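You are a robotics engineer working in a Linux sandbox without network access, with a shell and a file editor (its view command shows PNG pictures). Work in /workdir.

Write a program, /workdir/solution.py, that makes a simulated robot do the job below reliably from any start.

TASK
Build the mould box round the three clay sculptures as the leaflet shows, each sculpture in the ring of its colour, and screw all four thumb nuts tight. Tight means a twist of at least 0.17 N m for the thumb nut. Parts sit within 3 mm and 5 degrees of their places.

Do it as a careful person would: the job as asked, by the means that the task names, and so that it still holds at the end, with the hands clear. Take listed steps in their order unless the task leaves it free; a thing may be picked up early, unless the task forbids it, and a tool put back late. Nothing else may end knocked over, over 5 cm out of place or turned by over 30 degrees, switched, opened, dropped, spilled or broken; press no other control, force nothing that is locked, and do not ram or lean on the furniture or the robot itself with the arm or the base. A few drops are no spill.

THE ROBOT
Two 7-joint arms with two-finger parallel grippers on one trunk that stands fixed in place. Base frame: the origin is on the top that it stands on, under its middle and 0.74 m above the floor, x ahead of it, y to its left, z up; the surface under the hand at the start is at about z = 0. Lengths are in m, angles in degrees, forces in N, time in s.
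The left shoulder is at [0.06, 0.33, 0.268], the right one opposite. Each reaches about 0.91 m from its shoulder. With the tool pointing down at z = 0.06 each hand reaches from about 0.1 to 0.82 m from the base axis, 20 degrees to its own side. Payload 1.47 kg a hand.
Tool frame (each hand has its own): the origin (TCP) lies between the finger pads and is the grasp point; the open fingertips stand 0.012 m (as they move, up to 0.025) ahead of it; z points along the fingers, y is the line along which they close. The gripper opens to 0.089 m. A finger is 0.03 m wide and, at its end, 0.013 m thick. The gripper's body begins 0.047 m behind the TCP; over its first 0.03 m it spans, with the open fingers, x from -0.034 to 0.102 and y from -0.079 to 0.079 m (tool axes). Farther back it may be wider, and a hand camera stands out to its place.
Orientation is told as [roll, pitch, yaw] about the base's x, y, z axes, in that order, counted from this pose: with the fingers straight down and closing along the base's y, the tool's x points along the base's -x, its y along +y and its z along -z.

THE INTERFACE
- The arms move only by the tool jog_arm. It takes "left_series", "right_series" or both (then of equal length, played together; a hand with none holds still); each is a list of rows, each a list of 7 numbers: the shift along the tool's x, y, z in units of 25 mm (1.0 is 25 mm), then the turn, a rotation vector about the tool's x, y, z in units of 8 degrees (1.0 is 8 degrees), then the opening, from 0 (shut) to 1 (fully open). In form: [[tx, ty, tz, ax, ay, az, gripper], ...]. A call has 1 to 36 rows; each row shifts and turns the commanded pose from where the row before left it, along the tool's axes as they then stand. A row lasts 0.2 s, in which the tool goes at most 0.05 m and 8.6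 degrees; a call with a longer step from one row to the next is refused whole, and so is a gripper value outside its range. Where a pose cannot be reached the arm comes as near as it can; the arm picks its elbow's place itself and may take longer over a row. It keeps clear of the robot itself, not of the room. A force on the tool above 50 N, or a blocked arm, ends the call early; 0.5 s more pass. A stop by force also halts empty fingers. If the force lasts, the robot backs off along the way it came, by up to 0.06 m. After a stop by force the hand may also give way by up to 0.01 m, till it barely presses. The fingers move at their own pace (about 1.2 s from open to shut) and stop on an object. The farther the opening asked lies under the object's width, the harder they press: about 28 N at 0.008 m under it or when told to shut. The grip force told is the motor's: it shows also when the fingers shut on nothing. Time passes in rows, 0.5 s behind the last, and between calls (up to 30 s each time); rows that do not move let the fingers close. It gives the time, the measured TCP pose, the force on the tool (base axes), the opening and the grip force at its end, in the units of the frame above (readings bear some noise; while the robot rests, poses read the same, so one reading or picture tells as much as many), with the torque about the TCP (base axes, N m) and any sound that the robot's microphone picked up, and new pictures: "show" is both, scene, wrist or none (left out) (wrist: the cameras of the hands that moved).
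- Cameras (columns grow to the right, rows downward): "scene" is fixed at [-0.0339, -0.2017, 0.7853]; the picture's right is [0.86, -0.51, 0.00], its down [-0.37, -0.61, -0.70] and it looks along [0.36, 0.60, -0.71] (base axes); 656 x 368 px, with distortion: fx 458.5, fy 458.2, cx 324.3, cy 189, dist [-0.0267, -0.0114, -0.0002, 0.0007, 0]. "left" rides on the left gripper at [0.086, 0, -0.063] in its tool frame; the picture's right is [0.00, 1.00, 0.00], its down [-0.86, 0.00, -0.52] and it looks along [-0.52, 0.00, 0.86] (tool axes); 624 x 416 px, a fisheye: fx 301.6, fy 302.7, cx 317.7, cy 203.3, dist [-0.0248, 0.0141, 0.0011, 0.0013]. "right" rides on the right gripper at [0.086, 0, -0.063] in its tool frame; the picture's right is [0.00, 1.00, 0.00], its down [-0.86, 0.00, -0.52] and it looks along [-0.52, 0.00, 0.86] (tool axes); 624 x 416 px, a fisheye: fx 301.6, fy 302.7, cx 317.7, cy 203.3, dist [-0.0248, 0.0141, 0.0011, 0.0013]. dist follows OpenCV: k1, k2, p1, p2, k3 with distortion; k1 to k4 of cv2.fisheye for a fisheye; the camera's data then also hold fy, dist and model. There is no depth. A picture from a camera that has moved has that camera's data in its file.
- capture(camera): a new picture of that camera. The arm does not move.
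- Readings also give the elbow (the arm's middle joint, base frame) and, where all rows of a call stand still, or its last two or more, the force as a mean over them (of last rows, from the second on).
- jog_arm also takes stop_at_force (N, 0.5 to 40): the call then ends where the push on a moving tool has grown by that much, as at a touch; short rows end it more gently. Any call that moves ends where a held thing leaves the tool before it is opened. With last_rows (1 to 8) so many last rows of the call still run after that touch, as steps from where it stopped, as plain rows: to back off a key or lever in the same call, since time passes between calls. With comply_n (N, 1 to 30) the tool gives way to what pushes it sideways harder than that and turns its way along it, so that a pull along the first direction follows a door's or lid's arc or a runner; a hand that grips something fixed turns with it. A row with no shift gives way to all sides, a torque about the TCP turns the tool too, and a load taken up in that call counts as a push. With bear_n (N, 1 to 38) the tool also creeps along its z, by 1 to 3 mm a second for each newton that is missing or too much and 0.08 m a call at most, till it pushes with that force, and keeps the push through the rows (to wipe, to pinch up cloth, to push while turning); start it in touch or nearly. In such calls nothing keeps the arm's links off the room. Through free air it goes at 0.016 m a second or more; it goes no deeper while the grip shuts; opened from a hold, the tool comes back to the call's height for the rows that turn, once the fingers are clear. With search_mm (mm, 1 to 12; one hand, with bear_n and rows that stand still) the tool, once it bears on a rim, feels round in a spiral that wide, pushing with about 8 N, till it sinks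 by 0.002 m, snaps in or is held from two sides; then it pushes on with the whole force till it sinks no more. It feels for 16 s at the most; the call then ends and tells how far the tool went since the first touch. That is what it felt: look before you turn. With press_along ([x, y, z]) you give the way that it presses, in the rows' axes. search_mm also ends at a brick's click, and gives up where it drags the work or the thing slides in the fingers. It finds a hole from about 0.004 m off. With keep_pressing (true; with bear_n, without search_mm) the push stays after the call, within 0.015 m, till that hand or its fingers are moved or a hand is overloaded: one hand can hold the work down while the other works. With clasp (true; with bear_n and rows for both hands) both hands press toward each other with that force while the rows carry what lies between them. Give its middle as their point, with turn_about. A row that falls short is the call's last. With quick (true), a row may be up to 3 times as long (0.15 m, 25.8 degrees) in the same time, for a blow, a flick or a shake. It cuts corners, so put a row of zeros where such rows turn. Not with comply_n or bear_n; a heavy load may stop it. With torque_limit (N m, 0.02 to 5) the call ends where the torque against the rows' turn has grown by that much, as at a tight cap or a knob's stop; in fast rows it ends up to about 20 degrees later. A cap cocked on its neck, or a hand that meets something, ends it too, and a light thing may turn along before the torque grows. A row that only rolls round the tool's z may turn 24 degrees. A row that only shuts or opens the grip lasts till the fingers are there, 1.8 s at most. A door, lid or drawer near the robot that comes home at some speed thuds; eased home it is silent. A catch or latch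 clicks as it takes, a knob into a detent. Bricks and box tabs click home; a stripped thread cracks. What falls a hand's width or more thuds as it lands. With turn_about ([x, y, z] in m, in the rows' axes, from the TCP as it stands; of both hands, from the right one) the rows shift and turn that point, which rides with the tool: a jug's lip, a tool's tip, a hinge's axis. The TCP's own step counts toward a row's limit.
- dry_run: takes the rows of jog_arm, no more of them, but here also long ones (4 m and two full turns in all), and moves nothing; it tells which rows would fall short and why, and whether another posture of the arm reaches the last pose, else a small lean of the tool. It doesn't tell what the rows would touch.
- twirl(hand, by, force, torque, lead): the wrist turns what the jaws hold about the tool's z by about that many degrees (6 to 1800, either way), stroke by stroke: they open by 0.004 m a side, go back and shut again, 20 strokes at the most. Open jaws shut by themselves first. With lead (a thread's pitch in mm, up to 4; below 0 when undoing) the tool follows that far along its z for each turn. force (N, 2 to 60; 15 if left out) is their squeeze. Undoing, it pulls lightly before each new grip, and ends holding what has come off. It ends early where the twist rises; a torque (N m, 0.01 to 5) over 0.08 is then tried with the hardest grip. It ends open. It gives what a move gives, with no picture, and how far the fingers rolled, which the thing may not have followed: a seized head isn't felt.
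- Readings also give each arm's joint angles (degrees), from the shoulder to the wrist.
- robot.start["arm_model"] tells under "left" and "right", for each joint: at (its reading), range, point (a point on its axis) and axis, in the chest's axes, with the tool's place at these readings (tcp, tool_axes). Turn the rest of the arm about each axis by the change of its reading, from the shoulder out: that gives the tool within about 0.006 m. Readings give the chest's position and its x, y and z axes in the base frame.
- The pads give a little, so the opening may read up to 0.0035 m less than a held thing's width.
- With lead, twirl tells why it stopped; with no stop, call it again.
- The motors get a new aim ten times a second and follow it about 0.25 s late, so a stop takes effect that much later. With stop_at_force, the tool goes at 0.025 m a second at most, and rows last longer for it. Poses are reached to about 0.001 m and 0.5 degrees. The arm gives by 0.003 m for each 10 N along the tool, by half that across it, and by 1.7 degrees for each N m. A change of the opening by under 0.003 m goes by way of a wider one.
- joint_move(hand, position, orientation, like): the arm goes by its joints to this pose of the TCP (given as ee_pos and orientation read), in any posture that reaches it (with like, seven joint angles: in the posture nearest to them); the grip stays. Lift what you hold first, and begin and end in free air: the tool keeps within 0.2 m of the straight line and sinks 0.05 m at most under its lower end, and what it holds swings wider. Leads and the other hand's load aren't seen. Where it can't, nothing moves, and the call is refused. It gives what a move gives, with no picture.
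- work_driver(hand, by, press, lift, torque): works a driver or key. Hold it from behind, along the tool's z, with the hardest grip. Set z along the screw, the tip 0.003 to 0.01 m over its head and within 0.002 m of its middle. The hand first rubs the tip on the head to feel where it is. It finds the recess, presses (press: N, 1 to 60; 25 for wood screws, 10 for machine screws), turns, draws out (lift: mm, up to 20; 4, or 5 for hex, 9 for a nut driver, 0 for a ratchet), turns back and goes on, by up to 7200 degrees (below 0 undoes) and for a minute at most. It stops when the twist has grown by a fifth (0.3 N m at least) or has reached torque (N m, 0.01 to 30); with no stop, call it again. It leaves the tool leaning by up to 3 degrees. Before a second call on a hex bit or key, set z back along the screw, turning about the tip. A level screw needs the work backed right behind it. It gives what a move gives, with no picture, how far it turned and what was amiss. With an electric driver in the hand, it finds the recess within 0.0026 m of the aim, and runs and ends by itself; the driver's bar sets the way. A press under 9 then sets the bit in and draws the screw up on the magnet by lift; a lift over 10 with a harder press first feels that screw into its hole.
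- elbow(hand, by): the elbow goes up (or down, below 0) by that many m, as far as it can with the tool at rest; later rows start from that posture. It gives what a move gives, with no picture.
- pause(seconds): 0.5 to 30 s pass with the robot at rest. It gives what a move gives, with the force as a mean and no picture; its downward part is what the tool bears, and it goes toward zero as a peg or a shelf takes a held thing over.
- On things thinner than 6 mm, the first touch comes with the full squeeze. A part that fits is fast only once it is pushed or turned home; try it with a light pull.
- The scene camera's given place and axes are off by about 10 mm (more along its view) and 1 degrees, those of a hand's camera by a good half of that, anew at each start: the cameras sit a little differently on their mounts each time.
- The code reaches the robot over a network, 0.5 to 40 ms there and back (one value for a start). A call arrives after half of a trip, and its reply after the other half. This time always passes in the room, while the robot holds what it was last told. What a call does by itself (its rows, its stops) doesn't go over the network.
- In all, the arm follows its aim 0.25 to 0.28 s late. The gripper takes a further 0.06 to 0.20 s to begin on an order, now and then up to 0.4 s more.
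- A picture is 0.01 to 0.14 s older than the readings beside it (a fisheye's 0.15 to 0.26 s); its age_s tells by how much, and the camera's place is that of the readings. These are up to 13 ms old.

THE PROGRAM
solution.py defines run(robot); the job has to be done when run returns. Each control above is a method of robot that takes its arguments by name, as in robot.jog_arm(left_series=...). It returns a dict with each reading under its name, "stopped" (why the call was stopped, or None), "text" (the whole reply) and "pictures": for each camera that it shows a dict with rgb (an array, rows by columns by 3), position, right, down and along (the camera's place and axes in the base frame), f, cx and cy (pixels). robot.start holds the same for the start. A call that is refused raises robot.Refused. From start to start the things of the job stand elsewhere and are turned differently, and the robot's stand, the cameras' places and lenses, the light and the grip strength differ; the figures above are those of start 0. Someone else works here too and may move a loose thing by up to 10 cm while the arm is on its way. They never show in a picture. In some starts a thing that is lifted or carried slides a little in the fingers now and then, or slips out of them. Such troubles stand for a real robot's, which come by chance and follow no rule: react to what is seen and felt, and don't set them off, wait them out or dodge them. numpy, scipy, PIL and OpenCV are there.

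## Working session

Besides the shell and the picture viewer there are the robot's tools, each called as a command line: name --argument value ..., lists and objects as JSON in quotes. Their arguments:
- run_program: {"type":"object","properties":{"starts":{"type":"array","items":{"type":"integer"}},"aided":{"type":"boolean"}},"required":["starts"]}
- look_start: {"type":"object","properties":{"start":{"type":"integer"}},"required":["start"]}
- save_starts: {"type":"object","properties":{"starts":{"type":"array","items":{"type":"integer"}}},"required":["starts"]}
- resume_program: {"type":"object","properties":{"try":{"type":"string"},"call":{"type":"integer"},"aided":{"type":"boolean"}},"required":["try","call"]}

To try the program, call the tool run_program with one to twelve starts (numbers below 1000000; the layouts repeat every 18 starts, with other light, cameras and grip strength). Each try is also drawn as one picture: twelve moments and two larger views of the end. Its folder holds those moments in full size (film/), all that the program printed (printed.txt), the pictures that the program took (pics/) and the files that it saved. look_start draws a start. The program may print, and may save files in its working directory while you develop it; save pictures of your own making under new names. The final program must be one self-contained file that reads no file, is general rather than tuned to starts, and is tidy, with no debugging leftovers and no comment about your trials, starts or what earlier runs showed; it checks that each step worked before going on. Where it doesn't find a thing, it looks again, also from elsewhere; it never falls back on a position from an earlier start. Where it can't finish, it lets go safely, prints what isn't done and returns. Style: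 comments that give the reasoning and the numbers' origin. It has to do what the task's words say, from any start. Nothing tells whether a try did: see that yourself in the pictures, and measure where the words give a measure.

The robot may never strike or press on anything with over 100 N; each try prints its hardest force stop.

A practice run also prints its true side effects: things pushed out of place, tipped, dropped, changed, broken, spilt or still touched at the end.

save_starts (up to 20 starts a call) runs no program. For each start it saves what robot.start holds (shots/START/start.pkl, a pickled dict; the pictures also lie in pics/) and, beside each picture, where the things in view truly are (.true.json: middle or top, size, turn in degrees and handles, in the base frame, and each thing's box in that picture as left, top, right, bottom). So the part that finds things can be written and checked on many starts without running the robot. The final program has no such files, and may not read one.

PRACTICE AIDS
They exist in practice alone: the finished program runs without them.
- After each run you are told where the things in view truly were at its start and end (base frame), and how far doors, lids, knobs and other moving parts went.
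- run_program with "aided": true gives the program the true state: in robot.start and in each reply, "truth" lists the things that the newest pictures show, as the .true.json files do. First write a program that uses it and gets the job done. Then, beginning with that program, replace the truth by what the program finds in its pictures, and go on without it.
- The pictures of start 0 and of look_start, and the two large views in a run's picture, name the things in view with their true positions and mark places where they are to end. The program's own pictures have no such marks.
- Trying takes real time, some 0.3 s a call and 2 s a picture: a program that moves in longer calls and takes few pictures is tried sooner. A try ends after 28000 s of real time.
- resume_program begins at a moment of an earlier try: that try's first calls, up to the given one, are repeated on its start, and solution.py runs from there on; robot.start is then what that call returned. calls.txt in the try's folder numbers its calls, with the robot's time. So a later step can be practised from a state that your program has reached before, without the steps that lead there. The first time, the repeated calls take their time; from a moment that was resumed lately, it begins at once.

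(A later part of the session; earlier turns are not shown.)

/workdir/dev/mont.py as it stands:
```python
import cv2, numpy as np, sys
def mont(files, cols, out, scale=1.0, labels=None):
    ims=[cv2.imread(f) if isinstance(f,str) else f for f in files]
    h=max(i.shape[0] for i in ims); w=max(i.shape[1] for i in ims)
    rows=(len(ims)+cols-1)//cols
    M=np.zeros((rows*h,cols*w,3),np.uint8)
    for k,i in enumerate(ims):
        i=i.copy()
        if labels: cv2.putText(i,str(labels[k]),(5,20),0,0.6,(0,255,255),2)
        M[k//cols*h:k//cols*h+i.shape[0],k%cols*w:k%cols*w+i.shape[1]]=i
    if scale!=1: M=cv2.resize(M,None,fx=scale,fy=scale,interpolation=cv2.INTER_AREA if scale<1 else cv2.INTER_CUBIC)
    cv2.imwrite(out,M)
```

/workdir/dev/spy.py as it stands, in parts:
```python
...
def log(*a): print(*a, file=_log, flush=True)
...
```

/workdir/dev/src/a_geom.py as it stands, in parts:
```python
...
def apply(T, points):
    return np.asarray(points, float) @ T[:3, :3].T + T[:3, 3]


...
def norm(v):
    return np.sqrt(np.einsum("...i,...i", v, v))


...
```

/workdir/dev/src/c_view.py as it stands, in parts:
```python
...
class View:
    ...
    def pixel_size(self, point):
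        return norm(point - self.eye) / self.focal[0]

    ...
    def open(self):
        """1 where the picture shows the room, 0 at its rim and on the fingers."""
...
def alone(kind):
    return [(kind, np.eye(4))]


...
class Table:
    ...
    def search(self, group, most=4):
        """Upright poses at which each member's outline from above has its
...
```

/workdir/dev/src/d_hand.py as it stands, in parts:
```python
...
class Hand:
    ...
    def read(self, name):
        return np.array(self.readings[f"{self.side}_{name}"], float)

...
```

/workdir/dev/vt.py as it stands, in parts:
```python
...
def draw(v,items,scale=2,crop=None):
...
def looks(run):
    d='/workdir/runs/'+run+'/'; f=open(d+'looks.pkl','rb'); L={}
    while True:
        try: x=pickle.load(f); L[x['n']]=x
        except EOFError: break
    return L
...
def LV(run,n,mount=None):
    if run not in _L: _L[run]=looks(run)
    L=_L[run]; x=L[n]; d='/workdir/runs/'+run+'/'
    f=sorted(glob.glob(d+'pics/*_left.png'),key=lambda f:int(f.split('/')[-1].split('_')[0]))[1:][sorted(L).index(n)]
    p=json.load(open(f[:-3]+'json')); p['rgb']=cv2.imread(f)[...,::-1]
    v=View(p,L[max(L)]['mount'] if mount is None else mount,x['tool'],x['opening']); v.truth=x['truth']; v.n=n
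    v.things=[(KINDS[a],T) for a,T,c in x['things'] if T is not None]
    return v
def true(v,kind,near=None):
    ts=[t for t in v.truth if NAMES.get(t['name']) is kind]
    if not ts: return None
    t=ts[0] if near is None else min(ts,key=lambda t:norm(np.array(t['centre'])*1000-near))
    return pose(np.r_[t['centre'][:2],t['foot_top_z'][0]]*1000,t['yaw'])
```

run_program --starts '[1,3,6]' --aided true

```text
start 1: the program ran to its end; ended at 1848 s after 958 calls; force stops 0; side effects: none; picture: runs/015_start1/film.png
truly, at the start (base frame, m): mould box base middle [0.346, 0.433, 0.057], turned -100.0 degrees; clay cottage middle [0.192, 0.29, 0.028], turned -89.0 degrees; clay pumpkin middle [0.108, 0.209, 0.017], turned -60.0 degrees; clay acorn middle [0.198, 0.166, 0.019], turned -79.0 degrees; corner post middle [0.409, 0.275, 0.048], turned -90.0 degrees; corner post middle [0.409, 0.223, 0.048], turned -90.0 degrees; corner post middle [0.409, 0.171, 0.048], turned -90.0 degrees; corner post middle [0.409, 0.119, 0.048], turned -90.0 degrees; short wall middle [0.17, 0.707, 0.045], turned -100.0 degrees; short wall middle [0.212, 0.699, 0.045], turned -100.0 degrees; long wall middle [0.253, 0.692, 0.045], turned -100.0 degrees; long wall middle [0.294, 0.685, 0.045], turned -100.0 degrees; clamp frame middle [0.456, 0.67, 0.018], turned -78.0 degrees; pouring funnel middle [0.279, 0.232, 0.039], turned -90.0 degrees; depth pin middle [0.279, 0.152, 0.031], turned -90.0 degrees; thumb nut middle [0.346, 0.281, 0.015], turned -90.0 degrees
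truly, at the end (base frame, m): mould box base middle [0.358, 0.369, 0.057], turned -125.0 degrees; clay cottage middle [0.382, 0.399, 0.042], turned 150.0 degrees; clay pumpkin middle [0.332, 0.394, 0.03], turned 13.0 degrees; corner post middle [0.361, 0.463, 0.054], turned -125.0 degrees; corner post middle [0.446, 0.403, 0.054], turned 146.0 degrees; corner post middle [0.355, 0.275, 0.054], turned 53.0 degrees; corner post middle [0.27, 0.336, 0.054], turned -35.0 degrees; short wall middle [0.359, 0.343, 0.059], turned -178.0 degrees; short wall middle [0.403, 0.432, 0.054], turned 145.0 degrees; long wall middle [0.315, 0.4, 0.054], turned -126.0 degrees; long wall middle [0.401, 0.338, 0.054], turned 55.0 degrees; clamp frame middle [0.358, 0.369, 0.098], turned -126.0 degrees; pouring funnel middle [0.268, 0.182, 0.039], turned -94.0 degrees; depth pin middle [0.261, 0.103, 0.031], turned -110.0 degrees; thumb nut middle [0.27, 0.336, 0.109], turned -74.0 degrees; thumb nut middle [0.361, 0.463, 0.109], turned -65.0 degrees
acorn: the acorn does not sit as it should
cottage: the cottage does not sit as it should
corner post: the base is not where it was
long wall: stopped in row 7 (left hand): the held thing left the tool; the commanded pose is now the measured one
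long wall: the long wall does not sit as it should
long wall: the long wall was not found
long wall: the long wall does not go into its place
long wall: the long wall was not found
long wall: the long wall was not found
clamp frame: the clamp frame does not sit as it should
clamp frame: the clamp frame does not go into its place
clamp frame: the clamp frame does not sit as it should
clamp frame: the clamp frame was not found
clamp frame: the clamp frame was not found
clamp frame: the clamp frame does not sit as it should
thumb nut: the tray is not where it was
~~~~~~^^^^^^^^^^^^
  File "solution.py", line 1257, in rests
    spots = self.free_spots(part, room)
  File "solution.py", line 1236, in free_spots
    for spot in spots[wide[np.argsort(norm(spots[wide] - part.last_seen) - 3 * np.minimum(space[wide], 70))]]:
                                           ~~~~~~~~~~~~^~~~~~~~~~~~~~~~
TypeError: unsupported operand type(s) for -: 'float' and 'NoneType'

start 3: the program ran to its end; ended at 1142 s after 658 calls; force stops 0; side effects: none; picture: runs/015_start3/film.png
truly, at the start (base frame, m): mould box base middle [0.292, 0.422, 0.057], turned -87.0 degrees; clay cottage middle [0.151, 0.262, 0.028], turned -56.0 degrees; clay pumpkin middle [0.167, 0.185, 0.017], turned -62.0 degrees; clay acorn middle [0.215, 0.117, 0.019], turned -77.0 degrees; corner post middle [0.413, 0.268, 0.048], turned -90.0 degrees; corner post middle [0.413, 0.216, 0.048], turned -90.0 degrees; corner post middle [0.413, 0.164, 0.048], turned -90.0 degrees; corner post middle [0.413, 0.112, 0.048], turned -90.0 degrees; short wall middle [0.175, 0.644, 0.045], turned -69.0 degrees; short wall middle [0.215, 0.659, 0.045], turned -69.0 degrees; long wall middle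 [0.254, 0.674, 0.045], turned -69.0 degrees; long wall middle [0.293, 0.689, 0.045], turned -69.0 degrees; clamp frame middle [0.456, 0.671, 0.018], turned -84.0 degrees; pouring funnel middle [0.283, 0.225, 0.039], turned -90.0 degrees; depth pin middle [0.283, 0.145, 0.031], turned -90.0 degrees; thumb nut middle [0.35, 0.274, 0.015], turned -90.0 degrees
truly, at the end (base frame, m): mould box base middle [0.287, 0.425, 0.057], turned -88.0 degrees; clay cottage middle [0.288, 0.463, 0.042], turned 52.0 degrees; clay acorn middle [0.311, 0.384, 0.033], turned -71.0 degrees; corner post middle [0.233, 0.501, 0.054], turned -87.0 degrees; corner post middle [0.336, 0.505, 0.054], turned -174.0 degrees; corner post middle [0.239, 0.345, 0.054], turned 1.0 degrees; corner post middle [0.343, 0.35, 0.054], turned 88.0 degrees; short wall middle [0.291, 0.347, 0.054], turned -177.0 degrees; short wall middle [0.285, 0.503, 0.054], turned -179.0 degrees; long wall middle [0.34, 0.428, 0.054], turned -88.0 degrees; long wall middle [0.236, 0.424, 0.054], turned -88.0 degrees; clamp frame middle [0.288, 0.425, 0.098], turned -88.0 degrees; pouring funnel middle [0.283, 0.225, 0.039], turned -90.0 degrees; depth pin middle [0.283, 0.145, 0.031], turned -90.0 degrees; thumb nut middle [0.35, 0.274, 0.015], turned -90.0 degrees; thumb nut middle [0.35, 0.218, 0.015], turned -90.0 degrees
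acorn: the acorn does not sit as it should
cottage: the cottage does not sit as it should
cottage: the cottage does not go into its place
cottage: no way was found to grip the cottage
cottage: the cottage does not sit as it should
cottage: the cottage does not sit as it should
thumb nut: the thumb nut does not sit as it should
thumb nut: out of reach
thumb nut: the thumb nut does not sit as it should
thumb nut: the thumb nut is not where it was
thumb nut: the thumb nut does not sit as it should
thumb nut: the thumb nut does not sit as it should
thumb nut: no way was found to grip the thumb nut
thumb nut: no way was found to grip the thumb nut
Stopped, as the thumb nut could not be fitted. Not done: thumb nut, funnel, depth pin.

start 6: the program ran to its end; ended at 883 s after 503 calls; force stops 2, the hardest at 63 N; side effects: none; picture: runs/015_start6/film.png
truly, at the start (base frame, m): mould box base middle [0.286, 0.415, 0.057], turned -95.0 degrees; clay cottage middle [0.142, 0.244, 0.028], turned -89.0 degrees; clay pumpkin middle [0.225, 0.269, 0.017], turned -84.0 degrees; clay acorn middle [0.207, 0.103, 0.019], turned -71.0 degrees; corner post middle [0.413, 0.268, 0.048], turned -90.0 degrees; corner post middle [0.413, 0.216, 0.048], turned -90.0 degrees; corner post middle [0.413, 0.164, 0.048], turned -90.0 degrees; corner post middle [0.413, 0.112, 0.048], turned -90.0 degrees; short wall middle [0.15, 0.675, 0.045], turned -111.0 degrees; short wall middle [0.189, 0.66, 0.045], turned -111.0 degrees; long wall middle [0.228, 0.645, 0.045], turned -111.0 degrees; long wall middle [0.268, 0.63, 0.045], turned -111.0 degrees; clamp frame middle [0.441, 0.713, 0.018], turned -111.0 degrees; pouring funnel middle [0.283, 0.225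, 0.039], turned -90.0 degrees; depth pin middle [0.283, 0.145, 0.031], turned -90.0 degrees; thumb nut middle [0.35, 0.274, 0.015], turned -90.0 degrees
truly, at the end (base frame, m): mould box base middle [0.285, 0.416, 0.057], turned -95.0 degrees; clay cottage middle [0.29, 0.454, 0.042], turned -139.0 degrees; clay pumpkin middle [0.263, 0.403, 0.031], turned -65.0 degrees; clay acorn middle [0.303, 0.372, 0.033], turned -41.0 degrees; corner post middle [0.24, 0.498, 0.054], turned -93.0 degrees; corner post middle [0.343, 0.49, 0.054], turned 176.0 degrees; corner post middle [0.225, 0.343, 0.054], turned -4.0 degrees; corner post middle [0.329, 0.334, 0.054], turned 79.0 degrees; short wall middle [0.292, 0.494, 0.054], turned 175.0 degrees; short wall middle [0.279, 0.365, 0.042], turned -136.0 degrees; long wall middle [0.231, 0.645, 0.052], turned 70.0 degrees; long wall middle [0.268, 0.63, 0.045], turned -111.0 degrees; clamp frame middle [0.438, 0.713, 0.018], turned -110.0 degrees; pouring funnel middle [0.283, 0.225, 0.039], turned -90.0 degrees; depth pin middle [0.283, 0.145, 0.031], turned -90.0 degrees; thumb nut middle [0.35, 0.274, 0.015], turned -90.0 degrees
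acorn: the acorn does not sit as it should
cottage: the cottage does not sit as it should
corner post: the corner post does not sit as it should
corner post: the corner post does not sit as it should
long wall: the long wall does not sit as it should
long wall: the grip on the long wall is 0 mm wide
long wall: the grip on the long wall is 0 mm wide
long wall: the long wall does not sit as it should
long wall: no way was found to grip the long wall
long wall: stopped in row 21 (left hand): the force on the tool passed its limit at 63 N (the readings are from after the stop); the commanded pose is now the measured one
long wall: stopped in row 4 (left hand): the held thing left the tool; the commanded pose is now the measured one
Stopped, as the long wall could not be fitted. Not done: long wall, clamp frame, thumb nut, funnel, depth pin.
```

```bash
cd /workdir; cat > dev/ev.sh <<'E'
#!/bin/bash
# ev.sh run [from] [to] : key events with line numbers
grep -nE "^(SETBACK|confirm|DONE|HUNT|PLAN|INSERTED|stroke|held|find|refit False)" /workdir/runs/$1/log.txt | sed -E "s/\['//; s/'\]//; s/', '/ /g; s/ +/ /g; s/\[ /[/g" | cut -c1-${W:-170} | awk -F: -v a=${2:-0} -v b=${3:-99999} '$1>=a && $1<=b'
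E
cat > dev/ln.sh <<'E'
#!/bin/bash
sed -n "$2,$3p" /workdir/runs/$1/log.txt | sed -E "s/\['//; s/'\]//; s/', '/ /g; s/ +/ /g; s/\[ /[/g; s/ jog_a//" | cut -c1-${W:-190}
E
chmod +x dev/*.sh; dev/ev.sh 015_start6 30 | grep -v find | head -90
```

```text
35:held 0.95/56 0.95/57 0.95/64 0.97/58 moved [0. 0. 0.] [0. 0. 0.] acorn [305.4 374.4 146.8] yaw 25.2 tilt 0.1 | err [-0.6 0.4 1.8] yaw -41.0 tilt 0
40:held 0.97/58 0.95/59 0.97/64 0.97/58 moved [-0.8 -0.4 0.1] [-0.1 -1.3 -0. ] acorn [303.5 372.4 41.6] yaw 25.2 tilt 1.4 | err [-0.5 0.4 1.6] yaw -41.0 tilt 0
48:INSERTED acorn True [-1.6 0.5 -0.2]
52:confirm False 0.50/62 off [1.5 -0.4 4.5] acorn [303.9 372.2 33.6] yaw 25.3 tilt 0.0 | err [0.9 0.2 0.6] yaw -41.0 tilt 0
53:SETBACK the acorn does not sit as it should
67:HUNT True 0.98/48 0.96/50 0.96/52 0.98/49 acorn [303.1 372.8 24.7] yaw -62.3 tilt 171.7 | err [0.1 0.8 -8.3] yaw -41.0 tilt 0
83:confirm True 0.83/286 off [0.2 0.2 0. ] acorn [302.7 372.6 33.6] yaw -95.3 tilt 0.0 | err [-0.3 0.6 0.6] yaw -41.0 tilt 0
84:DONE acorn 115s cpu 29
85:PLAN pumpkin cost 19.0 goal [178. -20. 31. -186. 1. 7. 0.] [218. 19. 45. -205. 3. 7. 0.]
96:held 0.93/68 0.93/68 0.92/78 0.93/68 moved [0. 0. 0.] [0. 0. 0.] pumpkin [266.1 404.1 145.5] yaw 24.7 tilt 0.3 | err [0.1 0.1 0.5] yaw -63.0 tilt 0
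102:INSERTED pumpkin True [0. -0.6 -0. ]
106:confirm True 0.72/57 off [-0.5 -0.2 -1.2] pumpkin [263.4 402.2 30.5] yaw 24.7 tilt 0.0 | err [0.4 0.2 -0.5] yaw -63.0 tilt 0
107:DONE pumpkin 148s cpu 30
108:PLAN cottage cost 15.8 goal [124. -46. 46. -179. -0. 22. 0.] [259. 27. 60. -303. 19. -12. 0.]
118:held 0.70/83 0.68/84 0.69/81 0.68/84 moved [-0.3 0.1 -1.2] [0.1 -1.4 -0. ] cottage [291.2 453.4 158.7] yaw -50.2 tilt 1.4 | err [0.2 -0.6 0.7] yaw -139.0 tilt 0
124:INSERTED cottage True [0.3 0.8 0.2]
128:confirm False 0.77/92 off [-0.1 -1.3 2.3] cottage [290.1 453.9 41.5] yaw -50.3 tilt 0.0 | err [0.1 -0.1 -0.5] yaw -139.0 tilt 0
129:SETBACK the cottage does not sit as it should
141:HUNT True 0.74/102 0.75/102 0.70/87 0.68/87 cottage [291.1 454.6 58.3] yaw -59.6 tilt 175.4 | err [1.1 0.6 16.3] yaw -139.0 tilt 0
155:confirm True 0.66/415 off [0.1 0.4 0.7] cottage [290.2 454.1 41.5] yaw -95.3 tilt 0.0 | err [0.2 0.1 -0.5] yaw -139.0 tilt 0
156:DONE cottage 206s cpu 39
157:PLAN corner post cost 2.6 goal [358. -10. 83. -80. 0. 0. 0.] [247. 43. 89. -138. 0. 0. 0.]
169:held 0.96/90 0.96/90 0.96/90 0.96/90 moved [0. 0. 0.] [0. 0. 0.] corner post [238.4 498. 171.8] yaw -95.2 tilt 0.1 | err [-0.6 -1. -0.2] yaw -95.0 tilt 0
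176:held 0.96/90 0.96/90 0.96/90 0.96/89 moved [-0.5 0.1 0.2] [-0.1 -0. -0. ] corner post [241.3 499.3 152.9] yaw -95.2 tilt 0.2 | err [0.3 -0.7 -0.1] yaw -95.0 tilt 0
182:INSERTED corner post True [0. -0.8 0.1]
186:confirm True 0.88/130 off [0.2 -1.5 -1.3] corner post [240.1 498.9 54. ] yaw -95.4 tilt 0.0 | err [-0.9 0.9 -0. ] yaw -96.0 tilt 0
187:DONE corner post 244s cpu 40
188:PLAN corner post cost 2.9 goal [371. -18. 83. -72. 0. 0. 0.] [325. 29. 89. -215. 0. 0. 0.]
199:held 0.96/89 0.79/91 0.96/89 0.96/89 moved [0. 0. 0.] [0. 0. 0.] corner post [344.6 489.2 170.2] yaw 174.7 tilt 0.1 | err [-0.4 0.2 0.2] yaw 175.0 tilt 1
206:held 0.93/92 0.93/92 0.93/92 0.93/91 moved [-0.8 -0.5 -0.4] [0.2 -0. 0. ] corner post [342.5 489.9 141.2] yaw 174.7 tilt 0.1 | err [-1.5 0.9 0.2] yaw 175.0 tilt 0
209:INSERTED corner post True [0.2 -0.3 -0.1]
213:confirm True 0.89/130 off [-1.2 -0.1 -1.3] corner post [343.2 489.5 54. ] yaw 174.8 tilt 0.0 | err [0.2 0.5 -0. ] yaw 175.0 tilt 0
214:DONE corner post 272s cpu 42
215:PLAN corner post cost 3.2 goal [414. -32. 83. -239. 0. 0. 0.] [269. 1. 89. -96. 0. 0. 0.]
227:held 0.86/111 0.86/110 0.85/111 0.86/110 moved [0. 0. 0.] [0. 0. 0.] corner post [329.1 333.1 169.7] yaw 84.7 tilt 0.0 | err [0.1 -1.9 -0.3] yaw 85.0 tilt 0
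233:held 0.86/111 0.86/111 0.86/111 0.85/111 moved [0.7 -0.1 0.6] [0.1 0.8 -0. ] corner post [329.5 334.1 153.1] yaw 84.6 tilt 0.7 | err [-0.5 -1.9 -0.9] yaw 85.0 tilt 0
239:INSERTED corner post True [-0.2 -2.7 0.3]
243:confirm False 0.86/137 off [-0. -1.8 -1.9] corner post [329.3 334.4 54. ] yaw 84.5 tilt 0.0 | err [0.3 0.4 -0. ] yaw 84.0 tilt 0
244:SETBACK the corner post does not sit as it should
269:confirm False 0.12/629 off [-1. -2.1 0.1] corner post [225.8 343.6 54. ] yaw -5.3 tilt 0.0 | err [-103.2 9.6 -0. ] yaw 84.0 tilt 0
270:confirm True 0.91/176 off [0.3 0.6 1.7] corner post [329.3 333.9 54. ] yaw 84.7 tilt 0.0 | err [0.3 -0.1 -0. ] yaw 84.0 tilt 0
271:DONE corner post 337s cpu 46
272:PLAN corner post cost 7.1 goal [390. -25. 83. -245. 7. 3. 0.] [168. 5. 89. -190. 1. 7. 0.]
284:held 0.90/114 0.90/114 0.90/114 0.90/114 moved [0. 0. 0.] [0. 0. 0.] corner post [225.1 344.6 168.7] yaw -5.3 tilt 0.3 | err [-1.9 0.6 -0.3] yaw -5.0 tilt 0
290:held 0.92/114 0.92/114 0.92/114 0.92/114 moved [0.1 0. -0.2] [-0.1 0.4 0. ] corner post [226.3 343.9 153.8] yaw -5.3 tilt 0.2 | err [-1.7 -0.1 -0.2] yaw -5.0 tilt 1
295:INSERTED corner post True [-1.8 0.1 -0. ]
299:confirm False 0.90/147 off [-2.1 0.4 -1.7] corner post [226.3 343.5 54. ] yaw -5.3 tilt 0.0 | err [0.3 0.5 -0. ] yaw -5.0 tilt 0
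300:SETBACK the corner post does not sit as it should
325:confirm True 0.79/793 off [0.1 0.1 0.6] corner post [225.7 343.6 54. ] yaw -5.4 tilt 0.0 | err [-0.3 0.6 -0. ] yaw -5.0 tilt 0
326:DONE corner post 406s cpu 51
327:PLAN short wall cost 0.3 goal [354. 69. 88. -180. 0. 0. 0.] [218. 2. 97. -188. 0. 0. 0.]
339:held 0.93/113 0.96/113 0.93/110 0.93/113 moved [-3.7 -0.1 1.6] [-0.1 -2.3 -0.3] short wall [272.5 338. 167.5] yaw 175.0 tilt 2.3 | err [-2.5 -0. -1.5] yaw 175.0 tilt 
345:held 0.89/106 0.91/103 0.85/107 0.89/104 moved [0.6 0.1 -0.3] [-0. 1.1 0.3] short wall [277.7 338.9 129.9] yaw 174.2 tilt 1.1 | err [-2.3 -0.1 -1.1] yaw 174.0 tilt 2
348:INSERTED short wall False [2.2 -0.2 77.2]
352:confirm True 0.77/62 off [0. -0.6 0.1] short wall [277.7 338.9 54. ] yaw 174.6 tilt 0.0 | err [4.7 -0.1 -66. ] yaw 174.0 tilt 16
353:DONE short wall 432s cpu 52
354:PLAN short wall cost 1.8 goal [356. 75. 88. -186. 0. 0. 0.] [284. 35. 97. -221. 0. 0. 0.]
365:held 0.99/112 0.96/111 0.99/110 0.96/111 moved [0. 0. 0.] [0. 0. 0.] short wall [292.7 496.3 168.9] yaw 174.9 tilt 0.2 | err [-0.3 0.3 -0.1] yaw 175.0 tilt 0
373:held 0.94/108 0.96/107 0.92/108 0.94/107 moved [-1.7 0.1 1. ] [-0.1 -0.7 -0. ] short wall [291.3 493.9 131.6] yaw 174.9 tilt 0.8 | err [-1.7 -0.1 -0.4] yaw 175.0 tilt
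381:held 0.99/105 1.00/105 0.98/105 0.99/105 moved [-0.9 0.1 0.1] [-0.1 -0.2 -0.2] short wall [290.5 495.2 130.7] yaw 174.8 tilt 0.5 | err [-2.5 0.2 -0.3] yaw 175.0 tilt 
384:INSERTED short wall False [0.3 1.5 77.7]
388:confirm True 0.74/73 off [0.3 0.3 -0.7] short wall [292.2 494. 54. ] yaw 174.7 tilt 0.0 | err [-0.8 -0. -0. ] yaw 175.0 tilt 0
389:DONE short wall 462s cpu 53
390:PLAN long wall cost 0.9 goal [357. 62. 88. -172. 0. 0. 0.] [288. 16. 97. -112. 0. 0. 0.]
402:held 0.55/132 0.53/131 0.55/132 0.55/132 moved [0. 0. 0.] [0. 0. 0.] long wall [334.8 410.6 168.5] yaw -95.2 tilt 0.4 | err [-0.2 -1.4 0.5] yaw -95.0 tilt 0
409:held 0.56/126 0.57/128 0.56/126 0.56/126 moved [-0.1 0.1 0.5] [-0. -0.4 0.2] long wall [337.3 412. 131.3] yaw -95.4 tilt 0.1 | err [0.3 -2. -0.7] yaw -95.0 tilt 1
417:held 0.64/124 0.63/125 0.62/127 0.63/124 moved [1.9 0.4 0.1] [-0.3 1.5 -0.1] long wall [338.6 409.9 123. ] yaw -92.6 tilt 7.0 | err [-0.4 -1.1 -1. ] yaw -92.0 tilt 7
420:INSERTED long wall False [1.5 -3.3 68.9]
424:confirm False 0.92/112 off [4.7 -1.1 1.1] long wall [336.3 411.7 54. ] yaw -95.3 tilt 0.0 | err [-1.7 0.7 -70. ] yaw -93.0 tilt 8
425:SETBACK the long wall does not sit as it should
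437:HUNT False 0.34/207 0.32/200 0.33/155 0.24/191 [([0.338, 0.411, 0.124], 8), ([0.268, 0.63, 0.045], 0)]
451:confirm False 0.00/374 off [0. 0. 0.] long wall [233. 421.3 54. ] yaw -95.3 tilt 0.0 | err [-157. 20.3 41. ] yaw -27.0 tilt 87
452:confirm False 0.09/527 off [4.3 1.5 1.2] long wall [336.5 411.8 54. ] yaw -95.3 tilt 0.0 | err [-53.5 10.8 41. ] yaw -27.0 tilt 87
453:HUNT True 0.20/1162 0.20/1189 0.14/909 0.15/991 long wall [390.1 400.7 12.4] yaw -27.2 tilt 87.7 | err [0.1 -0.3 -0.6] yaw -27.0 tilt 87
454:PLAN long wall cost 41.3 REST tilt 90 [340. 12. 32. -39. 2. 7. 0.] [355. 72. 76. -272. -90. 4. 0.]
462:SETBACK the grip on the long wall is 0 mm wide
489:confirm False 0.00/268 off [0. 0. 0.] long wall [232.8 421.3 54. ] yaw -95.2 tilt 0.0 | err [-162.2 14.3 42. ] yaw -23.0 tilt 88
490:confirm False 0.00/622 off [-0.1 0.2 2.3] long wall [336.4 411.9 54. ] yaw -95.2 tilt 0.0 | err [-58.6 4.9 42. ] yaw -23.0 tilt 88
491:HUNT True 0.92/1012 0.92/1012 0.93/1028 0.93/1028 long wall [395.3 407.1 12. ] yaw -23.4 tilt 89.0 | err [0.3 0.1 -0. ] yaw -23.0 tilt 88
492:PLAN long wall cost 40.0 REST tilt 90 [346. 13. 31. -36. 3. 6. 0.] [356. 72. 76. -273. -90. 4. 0.]
501:SETBACK the grip on the long wall is 0 mm wide
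514:refit False 0.10/197 long wall [395.8 409.6 12. ] yaw -20.3 tilt 89.0 | err [2.8 -9.4 -0. ] yaw 0.0 tilt 91
516:HUNT True 0.98/209 0.98/209 0.98/209 0.98/209 long wall [393.2 420. 12.9] yaw 179.4 tilt 91.6 | err [0.2 1. 0.9] yaw 0.0 tilt 91
530:confirm False 0.00/239 off [0. 0. 0.] long wall [232.7 421.2 54. ] yaw -95.2 tilt 0.0 | err [-160.3 2.2 42. ] yaw 0.0 tilt 91
531:confirm False 0.06/304 off [-2.7 0.7 -1.2] long wall [336.2 411.8 54. ] yaw -95.2 tilt 0.0 | err [-56.8 -7.2 42. ] yaw 0.0 tilt 91
532:HUNT True 0.96/1024 0.96/1024 0.96/1024 0.94/1031 long wall [393. 419.5 12.3] yaw -0.4 tilt 90.4 | err [0. 0.5 0.3] yaw 0.0 tilt 91
533:PLAN long wall cost 39.5 REST tilt 90 [345. 15. 27. -15. 0. -0. 0.] [357. 64. 78. -265. -82. -7. 0.]
545:held 0.79/191 0.79/191 0.79/191 0.68/191 moved [0. 0. 0.] [0. 0. 0.] long wall [229.5 646.1 203. ] yaw -164.6 tilt 90.1 | err [0.5 0.1 0. ] yaw 79.0 tilt 90
549:INSERTED long wall True [-0.6 -0.4 -0.6]
553:confirm True 0.59/147 off [0.1 -0.2 0.3] long wall [229. 646. 76.5] yaw -111.3 tilt 90.0 | err [1. 1. 0.5] yaw 159.0 tilt 90
```

```bash
cd /workdir; dev/ln.sh 015_start6 215 243; echo; dev/ln.sh 015_start6 327 388
```

```text
PLAN corner post cost 3.2 goal [414. -32. 83. -239. 0. 0. 0.] [269. 1. 89. -96. 0. 0. 0.]
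 #161 276s L16 p[412.4 110.4 122.8] o[0.3 0. 89.8] F[0.1 -0.1 -0.1] T-0.02 w35.9 
 #162 capture
refit True 0.84/375 tray [347.6 191.6 15. ] yaw -89.8 tilt 0.0
refit True 0.84/161 corner post [412.9 113.7 48. ] yaw -89.7 tilt 0.0 | err [-0.1 1.7 0. ] yaw -90.0 tilt 0
 #163 279s L6 stop_a=7.0 p[413.7 114.6 82.4] o[0.3 0. 90.3] F[-1.1 0.5 0.2] T0.01 w35.9 
 #164 280s L2 p[413.6 113.4 83.7] o[0.2 0. 90.3] F[-0.3 0.4 0.4] T-0.01 w36.3 
 #165 281s L1 p[413. 113.8 83.4] o[0.3 0. 90.3] F[0. -0.2 0. ] T0.01 w22.1 
 #166 282s L2 stop_a=14.0 p[413.7 114. 103.9] o[0.2 0. 90.3] F[0.3 -0.8 -0.3] T0.01 w22.1 
 #167 289s L29 p[329.1 333. 205.1] o[0. 0. -95.3] F[-0.1 -0.1 -0.7] T0.01 w22.1 
 #168 capture
refit True 0.95/200 base [284.9 416.8 57. ] yaw -95.4 tilt 0.0 | err [-0.1 0.8 -0. ] yaw -95.0 tilt 0
held 0.86/111 0.86/110 0.85/111 0.86/110 moved [0. 0. 0.] [0. 0. 0.] corner post [329.1 333.1 169.7] yaw 84.7 tilt 0.0 | err [0.1 -1.9 -0.3] yaw 85.0 tilt 0
 #169 291s L5 stop_a=7.0 p[329.6 332.9 195.1] o[0. 0. -95.4] F[1.6 0.5 -1.5] T-0.02 w22.1 
 #170 292s L2 p[329.3 334.5 194.6] o[0. 0. -95.3] F[-0.1 -0.1 -0.2] T0.03 w22.1 
 #171 293s L13 stop_a=7.0 p[329.5 333.9 189.1] o[0. -0.1 -95.4] F[-0.6 -1.3 -0.7] T0.0 w22.1 STOP row 2 : force 
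 #172 capture
refit True 0.95/195 base [285. 417. 57.] yaw -95.5 tilt 0.0 | err [-0. 1. -0.] yaw -95.0 tilt 0
held 0.86/111 0.86/111 0.86/111 0.85/111 moved [0.7 -0.1 0.6] [0.1 0.8 -0. ] corner post [329.5 334.1 153.1] yaw 84.6 tilt 0.7 | err [-0.5 -1.9 -0.9] yaw 85.0 tilt 0
 #173 295s L4 stop_a=7.0 p[329.2 335.6 195.5] o[0.2 -0.7 -95.3] F[-0.2 0.1 -0.4] T-0.01 w22.1 
 #174 296s L2 p[329.3 334.4 195.3] o[0.2 -0.7 -95.4] F[0.5 -0.6 -0.4] T0.01 w22.1 
 #175 297s L13 stop_a=7.0 p[329.3 333.9 187.9] o[0.2 -0.9 -95.4] F[0.1 -1.8 0.4] T-0.01 w22.1 STOP row 2 : force 
 #176 306s L3 bear_n=6 search=4 p[329. 331.2 115.2] o[-0.3 0.9 -95.5] F[0.2 -1.2 0.6] T0.02 w22.1 {'the left tool went since the first touch': [-0.0003, -0.0029, -0.0727]}
 #177 308s L5 stop_a=7.0 p[329.2 331.1 89.7] o[-0.2 0.9 -95.4] F[-0.7 0.1 -0.7] T0.0 w22.1 STOP row 4 : force 
INSERTED corner post True [-0.2 -2.7 0.3]
 #178 309s L1 p[329.2 331.1 89.6] o[-0.2 0.9 -95.4] F[-0. 0.2 0.3] T0.03 w36.4 
 #179 310s L6 p[329.8 331.1 154.4] o[-0.2 0.9 -95.4] F[-0.4 -0.1 0.5] T0.0 w36.4 
 #180 capture
confirm False 0.86/137 off [-0. -1.8 -1.9] corner post [329.3 334.4 54. ] yaw 84.5 tilt 0.0 | err [0.3 0.4 -0. ] yaw 84.0 tilt 0

PLAN short wall cost 0.3 goal [354. 69. 88. -180. 0. 0. 0.] [218. 2. 97. -188. 0. 0. 0.]
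 #244 411s L14 p[187.6 659.1 120. ] o[0. -0.1 -111.5] F[0.2 0.1 -0.2] T0.02 w21.0 
 #245 capture
refit True 0.70/466 rack [208.7 652.5 8.5] yaw -111.0 tilt 0.0
refit True 0.57/166 short wall [189.1 660.3 45. ] yaw -110.8 tilt 0.0 | err [0.1 0.3 0. ] yaw -111.0 tilt 0
 #246 414s L6 stop_a=7.0 p[189.8 659.7 87.4] o[0. -0.1 -111. ] F[-0.5 0.1 0.7] T0.0 w21.0 
 #247 415s L2 p[189.1 660.3 87.3] o[0. -0.1 -110.9] F[-0.5 0.9 0.8] T0.04 w21.0 
 #248 416s L1 p[189.2 660.3 87.2] o[0. -0.1 -110.9] F[0.1 0.1 -0. ] T-0.01 w4.9 
 #249 417s L2 stop_a=14.0 p[188.2 660.1 107.1] o[0. -0.1 -110.9] F[-0.1 -0.2 -0.7] T-0.02 w4.9 
 #250 421s L17 p[274.5 337.8 211.3] o[0.2 0. 174.7] F[-0.1 -0.4 -0.7] T-0.01 w4.9 
 #251 capture
refit True 0.97/196 base [284.9 416.6 57. ] yaw -95.3 tilt 0.0 | err [-0.1 0.6 -0. ] yaw -95.0 tilt 0
held 0.93/113 0.96/113 0.93/110 0.93/113 moved [-3.7 -0.1 1.6] [-0.1 -2.3 -0.3] short wall [272.5 338. 167.5] yaw 175.0 tilt 2.3 | err [-2.5 -0. -1.5] yaw 175.0 tilt 0
 #252 424s L6 stop_a=7.0 p[275.9 338. 184. ] o[-0.1 2.1 174.2] F[-0.3 0.4 0.3] T0.01 w4.9 
 #253 425s L2 p[278.6 338.9 182.3] o[-0.1 2. 174.2] F[-0.9 -0.3 -0.7] T0.01 w4.9 
 #254 426s L11 stop_a=7.0 p[278.2 338.8 173.4] o[-0.1 2.2 174.2] F[-0.9 0.1 0.5] T0.02 w4.9 STOP row 2 : force 
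 #255 capture
refit True 0.97/201 base [285. 416.5 57. ] yaw -95.4 tilt 0.0 | err [-0. 0.5 -0. ] yaw -95.0 tilt 0
held 0.89/106 0.91/103 0.85/107 0.89/104 moved [0.6 0.1 -0.3] [-0. 1.1 0.3] short wall [277.7 338.9 129.9] yaw 174.2 tilt 1.1 | err [-2.3 -0.1 -1.1] yaw 174.0 tilt 2
 #256 428s L10 stop_a=7.0 p[278.2 338.8 173.4] o[-0.1 2.2 174.2] F[-0.7 -0.4 0.8] T0.02 w4.9 STOP row 1 : force 
 #257 429s L10 stop_a=14.0 p[278.2 338.8 173.4] o[-0.1 2.2 174.2] F[-0.4 -0.6 0.6] T0.0 w4.9 STOP row 2 : force 
INSERTED short wall False [2.2 -0.2 77.2]
 #258 430s L1 p[278.2 338.8 173.3] o[-0.1 2.1 174.2] F[-0. -0. 0.5] T0.0 w20.8 
 #259 432s L6 p[278.3 339.6 193.7] o[-0.1 2.1 174.2] F[-0. -0.1 0.1] T0.01 w20.8 
 #260 capture
confirm True 0.77/62 off [0. -0.6 0.1] short wall [277.7 338.9 54. ] yaw 174.6 tilt 0.0 | err [4.7 -0.1 -66. ] yaw 174.0 tilt 16
DONE short wall 432s cpu 52
PLAN short wall cost 1.8 goal [356. 75. 88. -186. 0. 0. 0.] [284. 35. 97. -221. 0. 0. 0.]
 #262 435s L15 p[149.6 675.4 117.8] o[0.2 -0.2 -110.9] F[-0.2 0.4 -0.4] T0.0 w20.8 
 #263 capture
refit True 0.65/410 rack [208.6 652.4 8.5] yaw -110.5 tilt 0.0
refit True 0.60/167 short wall [149.5 674.8 45. ] yaw -110.8 tilt 0.0 | err [-0.5 -0.2 0. ] yaw -111.0 tilt 0
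 #264 438s L6 stop_a=7.0 p[149.5 674.5 86.3] o[0.2 -0.2 -110.9] F[0.3 -0.4 0.4] T0.0 w20.8 
 #265 439s L1 p[149.5 674.4 86.2] o[0.2 -0.2 -110.9] F[-0.2 0.2 0.2] T0.03 w4.6 
 #266 440s L2 stop_a=14.0 p[149.2 675.2 105.9] o[0.2 -0.2 -110.8] F[0.6 -0.1 -0.7] T0.02 w4.6 
 #267 444s L16 p[292.5 496.4 210.1] o[0.1 -0.4 174.9] F[0.2 -0.3 -0.6] T-0.01 w4.6 
 #268 capture
refit True 0.98/197 base [285.1 416.4 57. ] yaw -95.3 tilt 0.0 | err [0.1 0.4 -0. ] yaw -95.0 tilt 0
held 0.99/112 0.96/111 0.99/110 0.96/111 moved [0. 0. 0.] [0. 0. 0.] short wall [292.7 496.3 168.9] yaw 174.9 tilt 0.2 | err [-0.3 0.3 -0.1] yaw 175.0 tilt 0
 #269 447s L7 stop_a=7.0 p[292. 494.5 179. ] o[-0.1 -0.2 174.9] F[0. -0.2 -0.3] T-0.01 w4.6 
 #270 448s L2 p[292. 494.8 180.2] o[-0.2 -0.2 174.9] F[-0.5 0.3 0.5] T0.0 w4.6 
 #271 449s L2 p[291.4 493.9 179.9] o[-0.1 -0.2 174.9] F[-1. 0.5 -0.3] T0.01 w4.6 
 #272 450s L2 p[292.2 493.1 179.7] o[-0.1 -0.2 174.9] F[-0.1 -0.7 -1. ] T0.01 w4.6 
 #273 451s L11 stop_a=7.0 p[292.2 493.8 173.8] o[-0.1 -0.3 174.9] F[-1.1 0. 0.7] T-0.03 w4.6 STOP row 2 : force 
 #274 capture
refit True 0.98/198 base [284.9 416.3 57. ] yaw -95.4 tilt 0.0 | err [-0.1 0.3 -0. ] yaw -95.0 tilt 0
held 0.94/108 0.96/107 0.92/108 0.94/107 moved [-1.7 0.1 1. ] [-0.1 -0.7 -0. ] short wall [291.3 493.9 131.6] yaw 174.9 tilt 0.8 | err [-1.7 -0.1 -0.4] yaw 175.0 tilt 0
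 #275 453s L4 stop_a=7.0 p[292. 493.9 180.7] o[0.2 0.5 174.6] F[0.1 -0.4 -0.3] T0.01 w4.6 
 #276 454s L2 p[292.8 494.8 181.4] o[0.2 0.5 174.6] F[0. 0.4 -0.7] T0.02 w4.6 
 #277 455s L2 p[292.6 493.1 181.3] o[0.2 0.5 174.6] F[-0.2 0.7 -0.5] T0.01 w4.6 
 #278 456s L2 p[292.8 494.5 181.1] o[0.2 0.5 174.6] F[0.8 0.2 -0.9] T0.01 w4.6 
 #279 457s L11 stop_a=7.0 p[291.5 495.2 173. ] o[0.2 0.5 174.6] F[-1.5 -0.1 1.1] T0.01 w4.6 STOP row 2 : force 
 #280 capture
refit True 0.98/198 base [285. 416.3 57. ] yaw -95.3 tilt 0.0 | err [-0. 0.3 -0. ] yaw -95.0 tilt 0
held 0.99/105 1.00/105 0.98/105 0.99/105 moved [-0.9 0.1 0.1] [-0.1 -0.2 -0.2] short wall [290.5 495.2 130.7] yaw 174.8 tilt 0.5 | err [-2.5 0.2 -0.3] yaw 175.0 tilt 1
 #281 458s L11 stop_a=7.0 p[291.5 495.3 173. ] o[0.2 0.5 174.6] F[-0.8 -0.5 0.6] T0.0 w4.6 STOP row 1 : force 
 #282 459s L11 stop_a=14.0 p[291.5 495.7 172.9] o[0.2 0.6 174.5] F[-1.4 -1.1 1.5] T-0.05 w4.6 STOP row 2 : force 
INSERTED short wall False [0.3 1.5 77.7]
 #283 460s L1 p[292.1 495. 172.8] o[0.3 0.6 174.5] F[-0.3 -0.1 0.6] T0.01 w20.9 
 #284 462s L6 p[292.6 494. 191.8] o[0.1 0.7 174.5] F[0. 0. 0.1] T0.01 w20.9 
 #285 capture
confirm True 0.74/73 off [0.3 0.3 -0.7] short wall [292.2 494. 54. ] yaw 174.7 tilt 0.0 | err [-0.8 -0. -0. ] yaw 175.0 tilt 0
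```

```bash
cd /workdir/dev; cat > t8.py <<'E'
from vt import *
import sys
run=sys.argv[1]; ims=[]
for a in sys.argv[2:]:
    n,name=a.split(':'); v=LV(run,int(n)); kind=globals()[name]; T=true(v,kind,v.tool[:3,3]); m=apply(T,kind.middle); h=min(int(kind.size*.5/v.pixel_size(m)),170)
    hid=[(k,P) for k,P in v.things if not (k is kind and norm(apply(P,k.middle)-m)<15)]
    ims.append(cv2.resize(draw(v,[(alone(kind),T,hid)],max(2,260//h),(m,h)),(520,520),interpolation=cv2.INTER_AREA))
mont(ims,3,'../v/a.png')
E
python3 t8.py 015_start6 162:POST 168:POST 180:POST 245:SHORT_WALL 251:SHORT_WALL 268:SHORT_WALL
```

```text
(no output)
```

View /workdir/v/a.png

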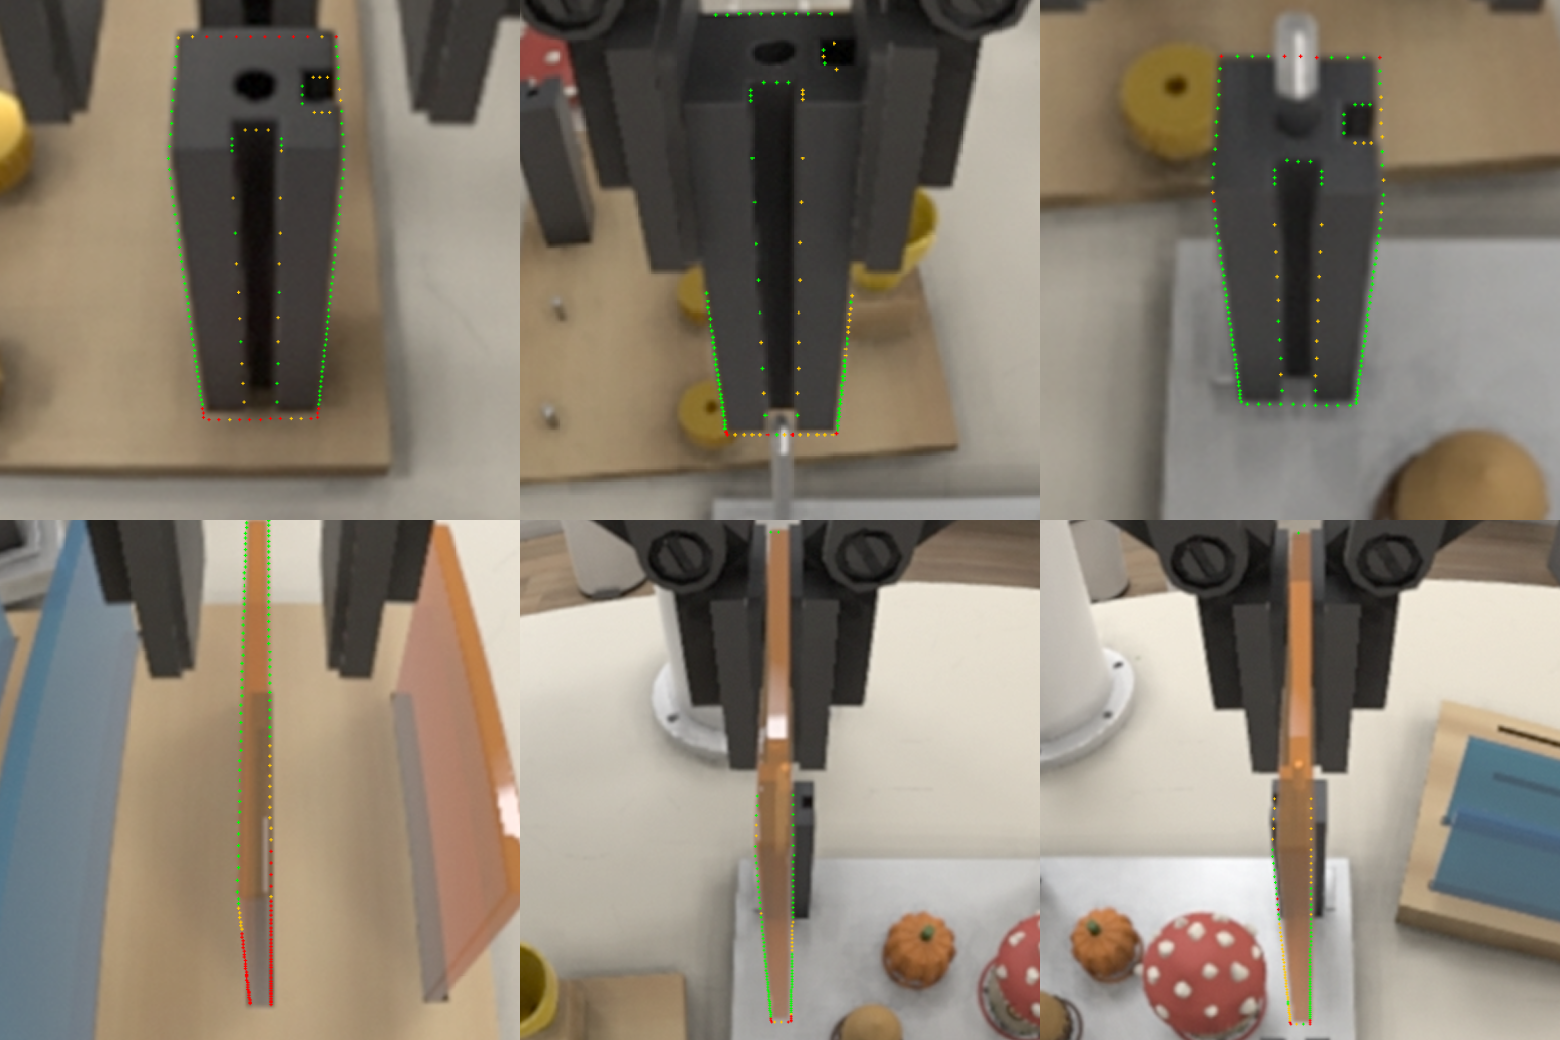

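```bash
cd /workdir/dev; cat > t9.py <<'E'
from vt import *
import re,sys
for run in sys.argv[1:]:
    L=looks(run); lines=open(f'../runs/{run}/log.txt').read().split('\n'); n=None; st=0
    print(run,[l for l in lines if l.startswith('mount')])
    for l in lines:
        if l.startswith('PLAN'): st=1; pl=l
        m=re.match(r'  #(\d+) capture',l)
        if m: n=int(m[1])
        if st and l.startswith('refit') and 'err' in l:
            e=np.array(re.search(r'err \[(.*?)\]',l)[1].split(),float); T=L[n]['tool']; st=0
            if 'post' in l or 'wall' in l or 'frame' in l or 'nut' in l: print('  ',n,l[6:36],'tool err',(e@T[:3,:3])[:2].round(1),'base',e[:2],'at',T[:3,3].round(),'tw',pl.split('[')[1].split()[3])
E
python3 t9.py 015_start6 015_start3 015_start1 | cut -c1-150
```

```text
015_start6 ['mount [-1.66 -1.26  1.02] [ 0.07  0.26 -0.1 ]']
   122 True 0.87/143 corner post [413 tool err [-0.4 -0. ] base [-0.  -0.4] at [412. 268. 123.] tw -80.
   144 True 0.92/142 corner post [412 tool err [-0.3 -0.1] base [-0.1 -0.3] at [413. 217. 125.] tw -72.
   162 True 0.84/161 corner post [412 tool err [-1.7  0.1] base [-0.1  1.7] at [412. 110. 123.] tw -239.
   204 True 0.85/165 corner post [412 tool err [-1.7  0.1] base [-0.1  1.7] at [411. 165. 125.] tw -245.
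   245 True 0.57/166 short wall [189. tool err [ 0.3 -0. ] base [0.1 0.3] at [188. 659. 120.] tw -180.
   263 True 0.60/167 short wall [149. tool err [-0.4 -0.4] base [-0.5 -0.2] at [150. 675. 118.] tw -186.
   288 True 0.66/220 long wall [227.7 tool err [-1.1  0.1] base [-0.3 -1.1] at [229. 643. 118.] tw -172.
   334 True 1.00/226 long wall [390.5 tool err [-0.7 -0.1] base [ 0.5 -0.4] at [391. 404. 121.] tw -39.
   365 True 1.00/226 long wall [395.9 tool err [-1.  -0.1] base [ 0.9 -0.5] at [398. 406. 122.] tw -36.
   395 True 0.96/237 long wall [393.9 tool err [-0.9  0.6] base [0.9 0.6] at [394. 420. 118.] tw -15.
   411 True 0.79/183 long wall [227.  tool err [-2.6  0.2] base [-1. -3.] at [243. 683. 192.] tw -174.
   496 True 0.99/167 long wall [227.4 tool err [-1.  -0.3] base [-0.6 -0.8] at [226. 644. 138.] tw -173.
015_start3 ['mount [-4.72 -7.01  4.25] [ 0.68 -0.04  0.36]']
   291 True 0.92/146 corner post [412 tool err [-0.9 -0.1] base [-0.1 -0.9] at [412. 269. 123.] tw -80.
   313 True 0.88/147 corner post [412 tool err [-1.1 -0.1] base [-0.1 -1.1] at [415. 214. 122.] tw -72.
   328 True 0.87/164 corner post [412 tool err [-2.1  0.3] base [-0.3  2.1] at [415. 112. 122.] tw -238.
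   348 True 0.88/169 corner post [412 tool err [-2.   0.5] base [-0.5  2. ] at [413. 165. 123.] tw -245.
   361 True 0.85/120 short wall [175. tool err [-1.3  0.4] base [ 0.9 -1.1] at [176. 644. 122.] tw -139.
   382 True 0.83/121 short wall [215. tool err [-1.6 -0.2] base [ 0.4 -1.6] at [213. 660. 119.] tw -133.
   403 True 0.75/149 long wall [254.4 tool err [-0.8  0.1] base [ 0.4 -0.7] at [252. 673. 119.] tw -129.
   420 True 0.81/151 long wall [293.4 tool err [-0.8  0.1] base [ 0.4 -0.7] at [295. 690. 124.] tw -126.
   439 True 0.86/519 clamp frame [455 tool err [-0.2 -0.8] base [-0.8 -0.3] at [506. 676. 119.] tw -122.
015_start1 ['mount [-5.23  4.12 -1.95] [0.53 0.28 0.28]']
   115 True 0.89/160 corner post [408 tool err [-1.1  0.5] base [-0.5  1.1] at [410. 120. 123.] tw -239.
   137 True 0.92/142 corner post [408 tool err [-1.3 -0.2] base [-0.2 -1.3] at [406. 275. 121.] tw -81.
   186 True 0.87/142 corner post [405 tool err [-1.  1.] base [ 1. -1.] at [404. 272. 123.] tw -79.
   205 True 0.89/143 corner post [411 tool err [-1.1  0.1] base [ 0.1 -1.1] at [409. 238. 121.] tw -73.
   223 True 0.89/160 corner post [412 tool err [-1.2 -0.3] base [0.3 1.2] at [413. 185. 122.] tw -246.
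   241 True 0.74/116 short wall [170. tool err [-2.9  0.7] base [ 0.2 -3. ] at [171. 707. 119.] tw -173.
   275 True 0.76/116 short wall [211. tool err [-2.   0.1] base [-0.2 -2. ] at [211. 700. 122.] tw -167.
   296 True 0.77/144 long wall [253.1 tool err [-1.3  0.3] base [ 0.1 -1.3] at [255. 692. 118.] tw -161.
   309 True 0.76/144 long wall [294.6 tool err [-1.4  0.8] base [ 0.6 -1.5] at [295. 683. 119.] tw -156.
   339 True 0.93/206 long wall [259.5 tool err [-1.1  0.6] base [ 0.5 -1.2] at [260. 734. 120.] tw -159.
   404 True 0.71/169 long wall [294.4 tool err [-1.8  0.7] base [ 0.4 -1.9] at [300. 720. 194.] tw -158.
   498 True 0.66/149 long wall [296.6 tool err [-2.7  1.1] base [ 0.6 -3.2] at [302. 740. 194.] tw -159.
   518 True 0.78/144 long wall [253.9 tool err [2.3 0.5] base [0.9 2.2] at [253. 690. 119.] tw -162.
   537 True 0.84/494 clamp frame [456 tool err [0.1 0.6] base [0.6 0.2] at [406. 660. 118.] tw -122.
   571 True 0.93/473 clamp frame [327 tool err [-0.8  0.4] base [ 0.5 -0.1] at [276. 475. 154.] tw -103.
   630 True 0.93/472 clamp frame [329 tool err [-0.6  0.4] base [0.4 0.1] at [278. 474. 155.] tw -104.
   710 True 0.95/484 clamp frame [359 tool err [0.1 0.6] base [ 0.4 -0.2] at [316. 399. 155.] tw -140.
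   751 True 0.89/498 clamp frame [358 tool err [-0.9  0.1] base [-0.5 -0.7] at [401. 342. 155.] tw -127.
```

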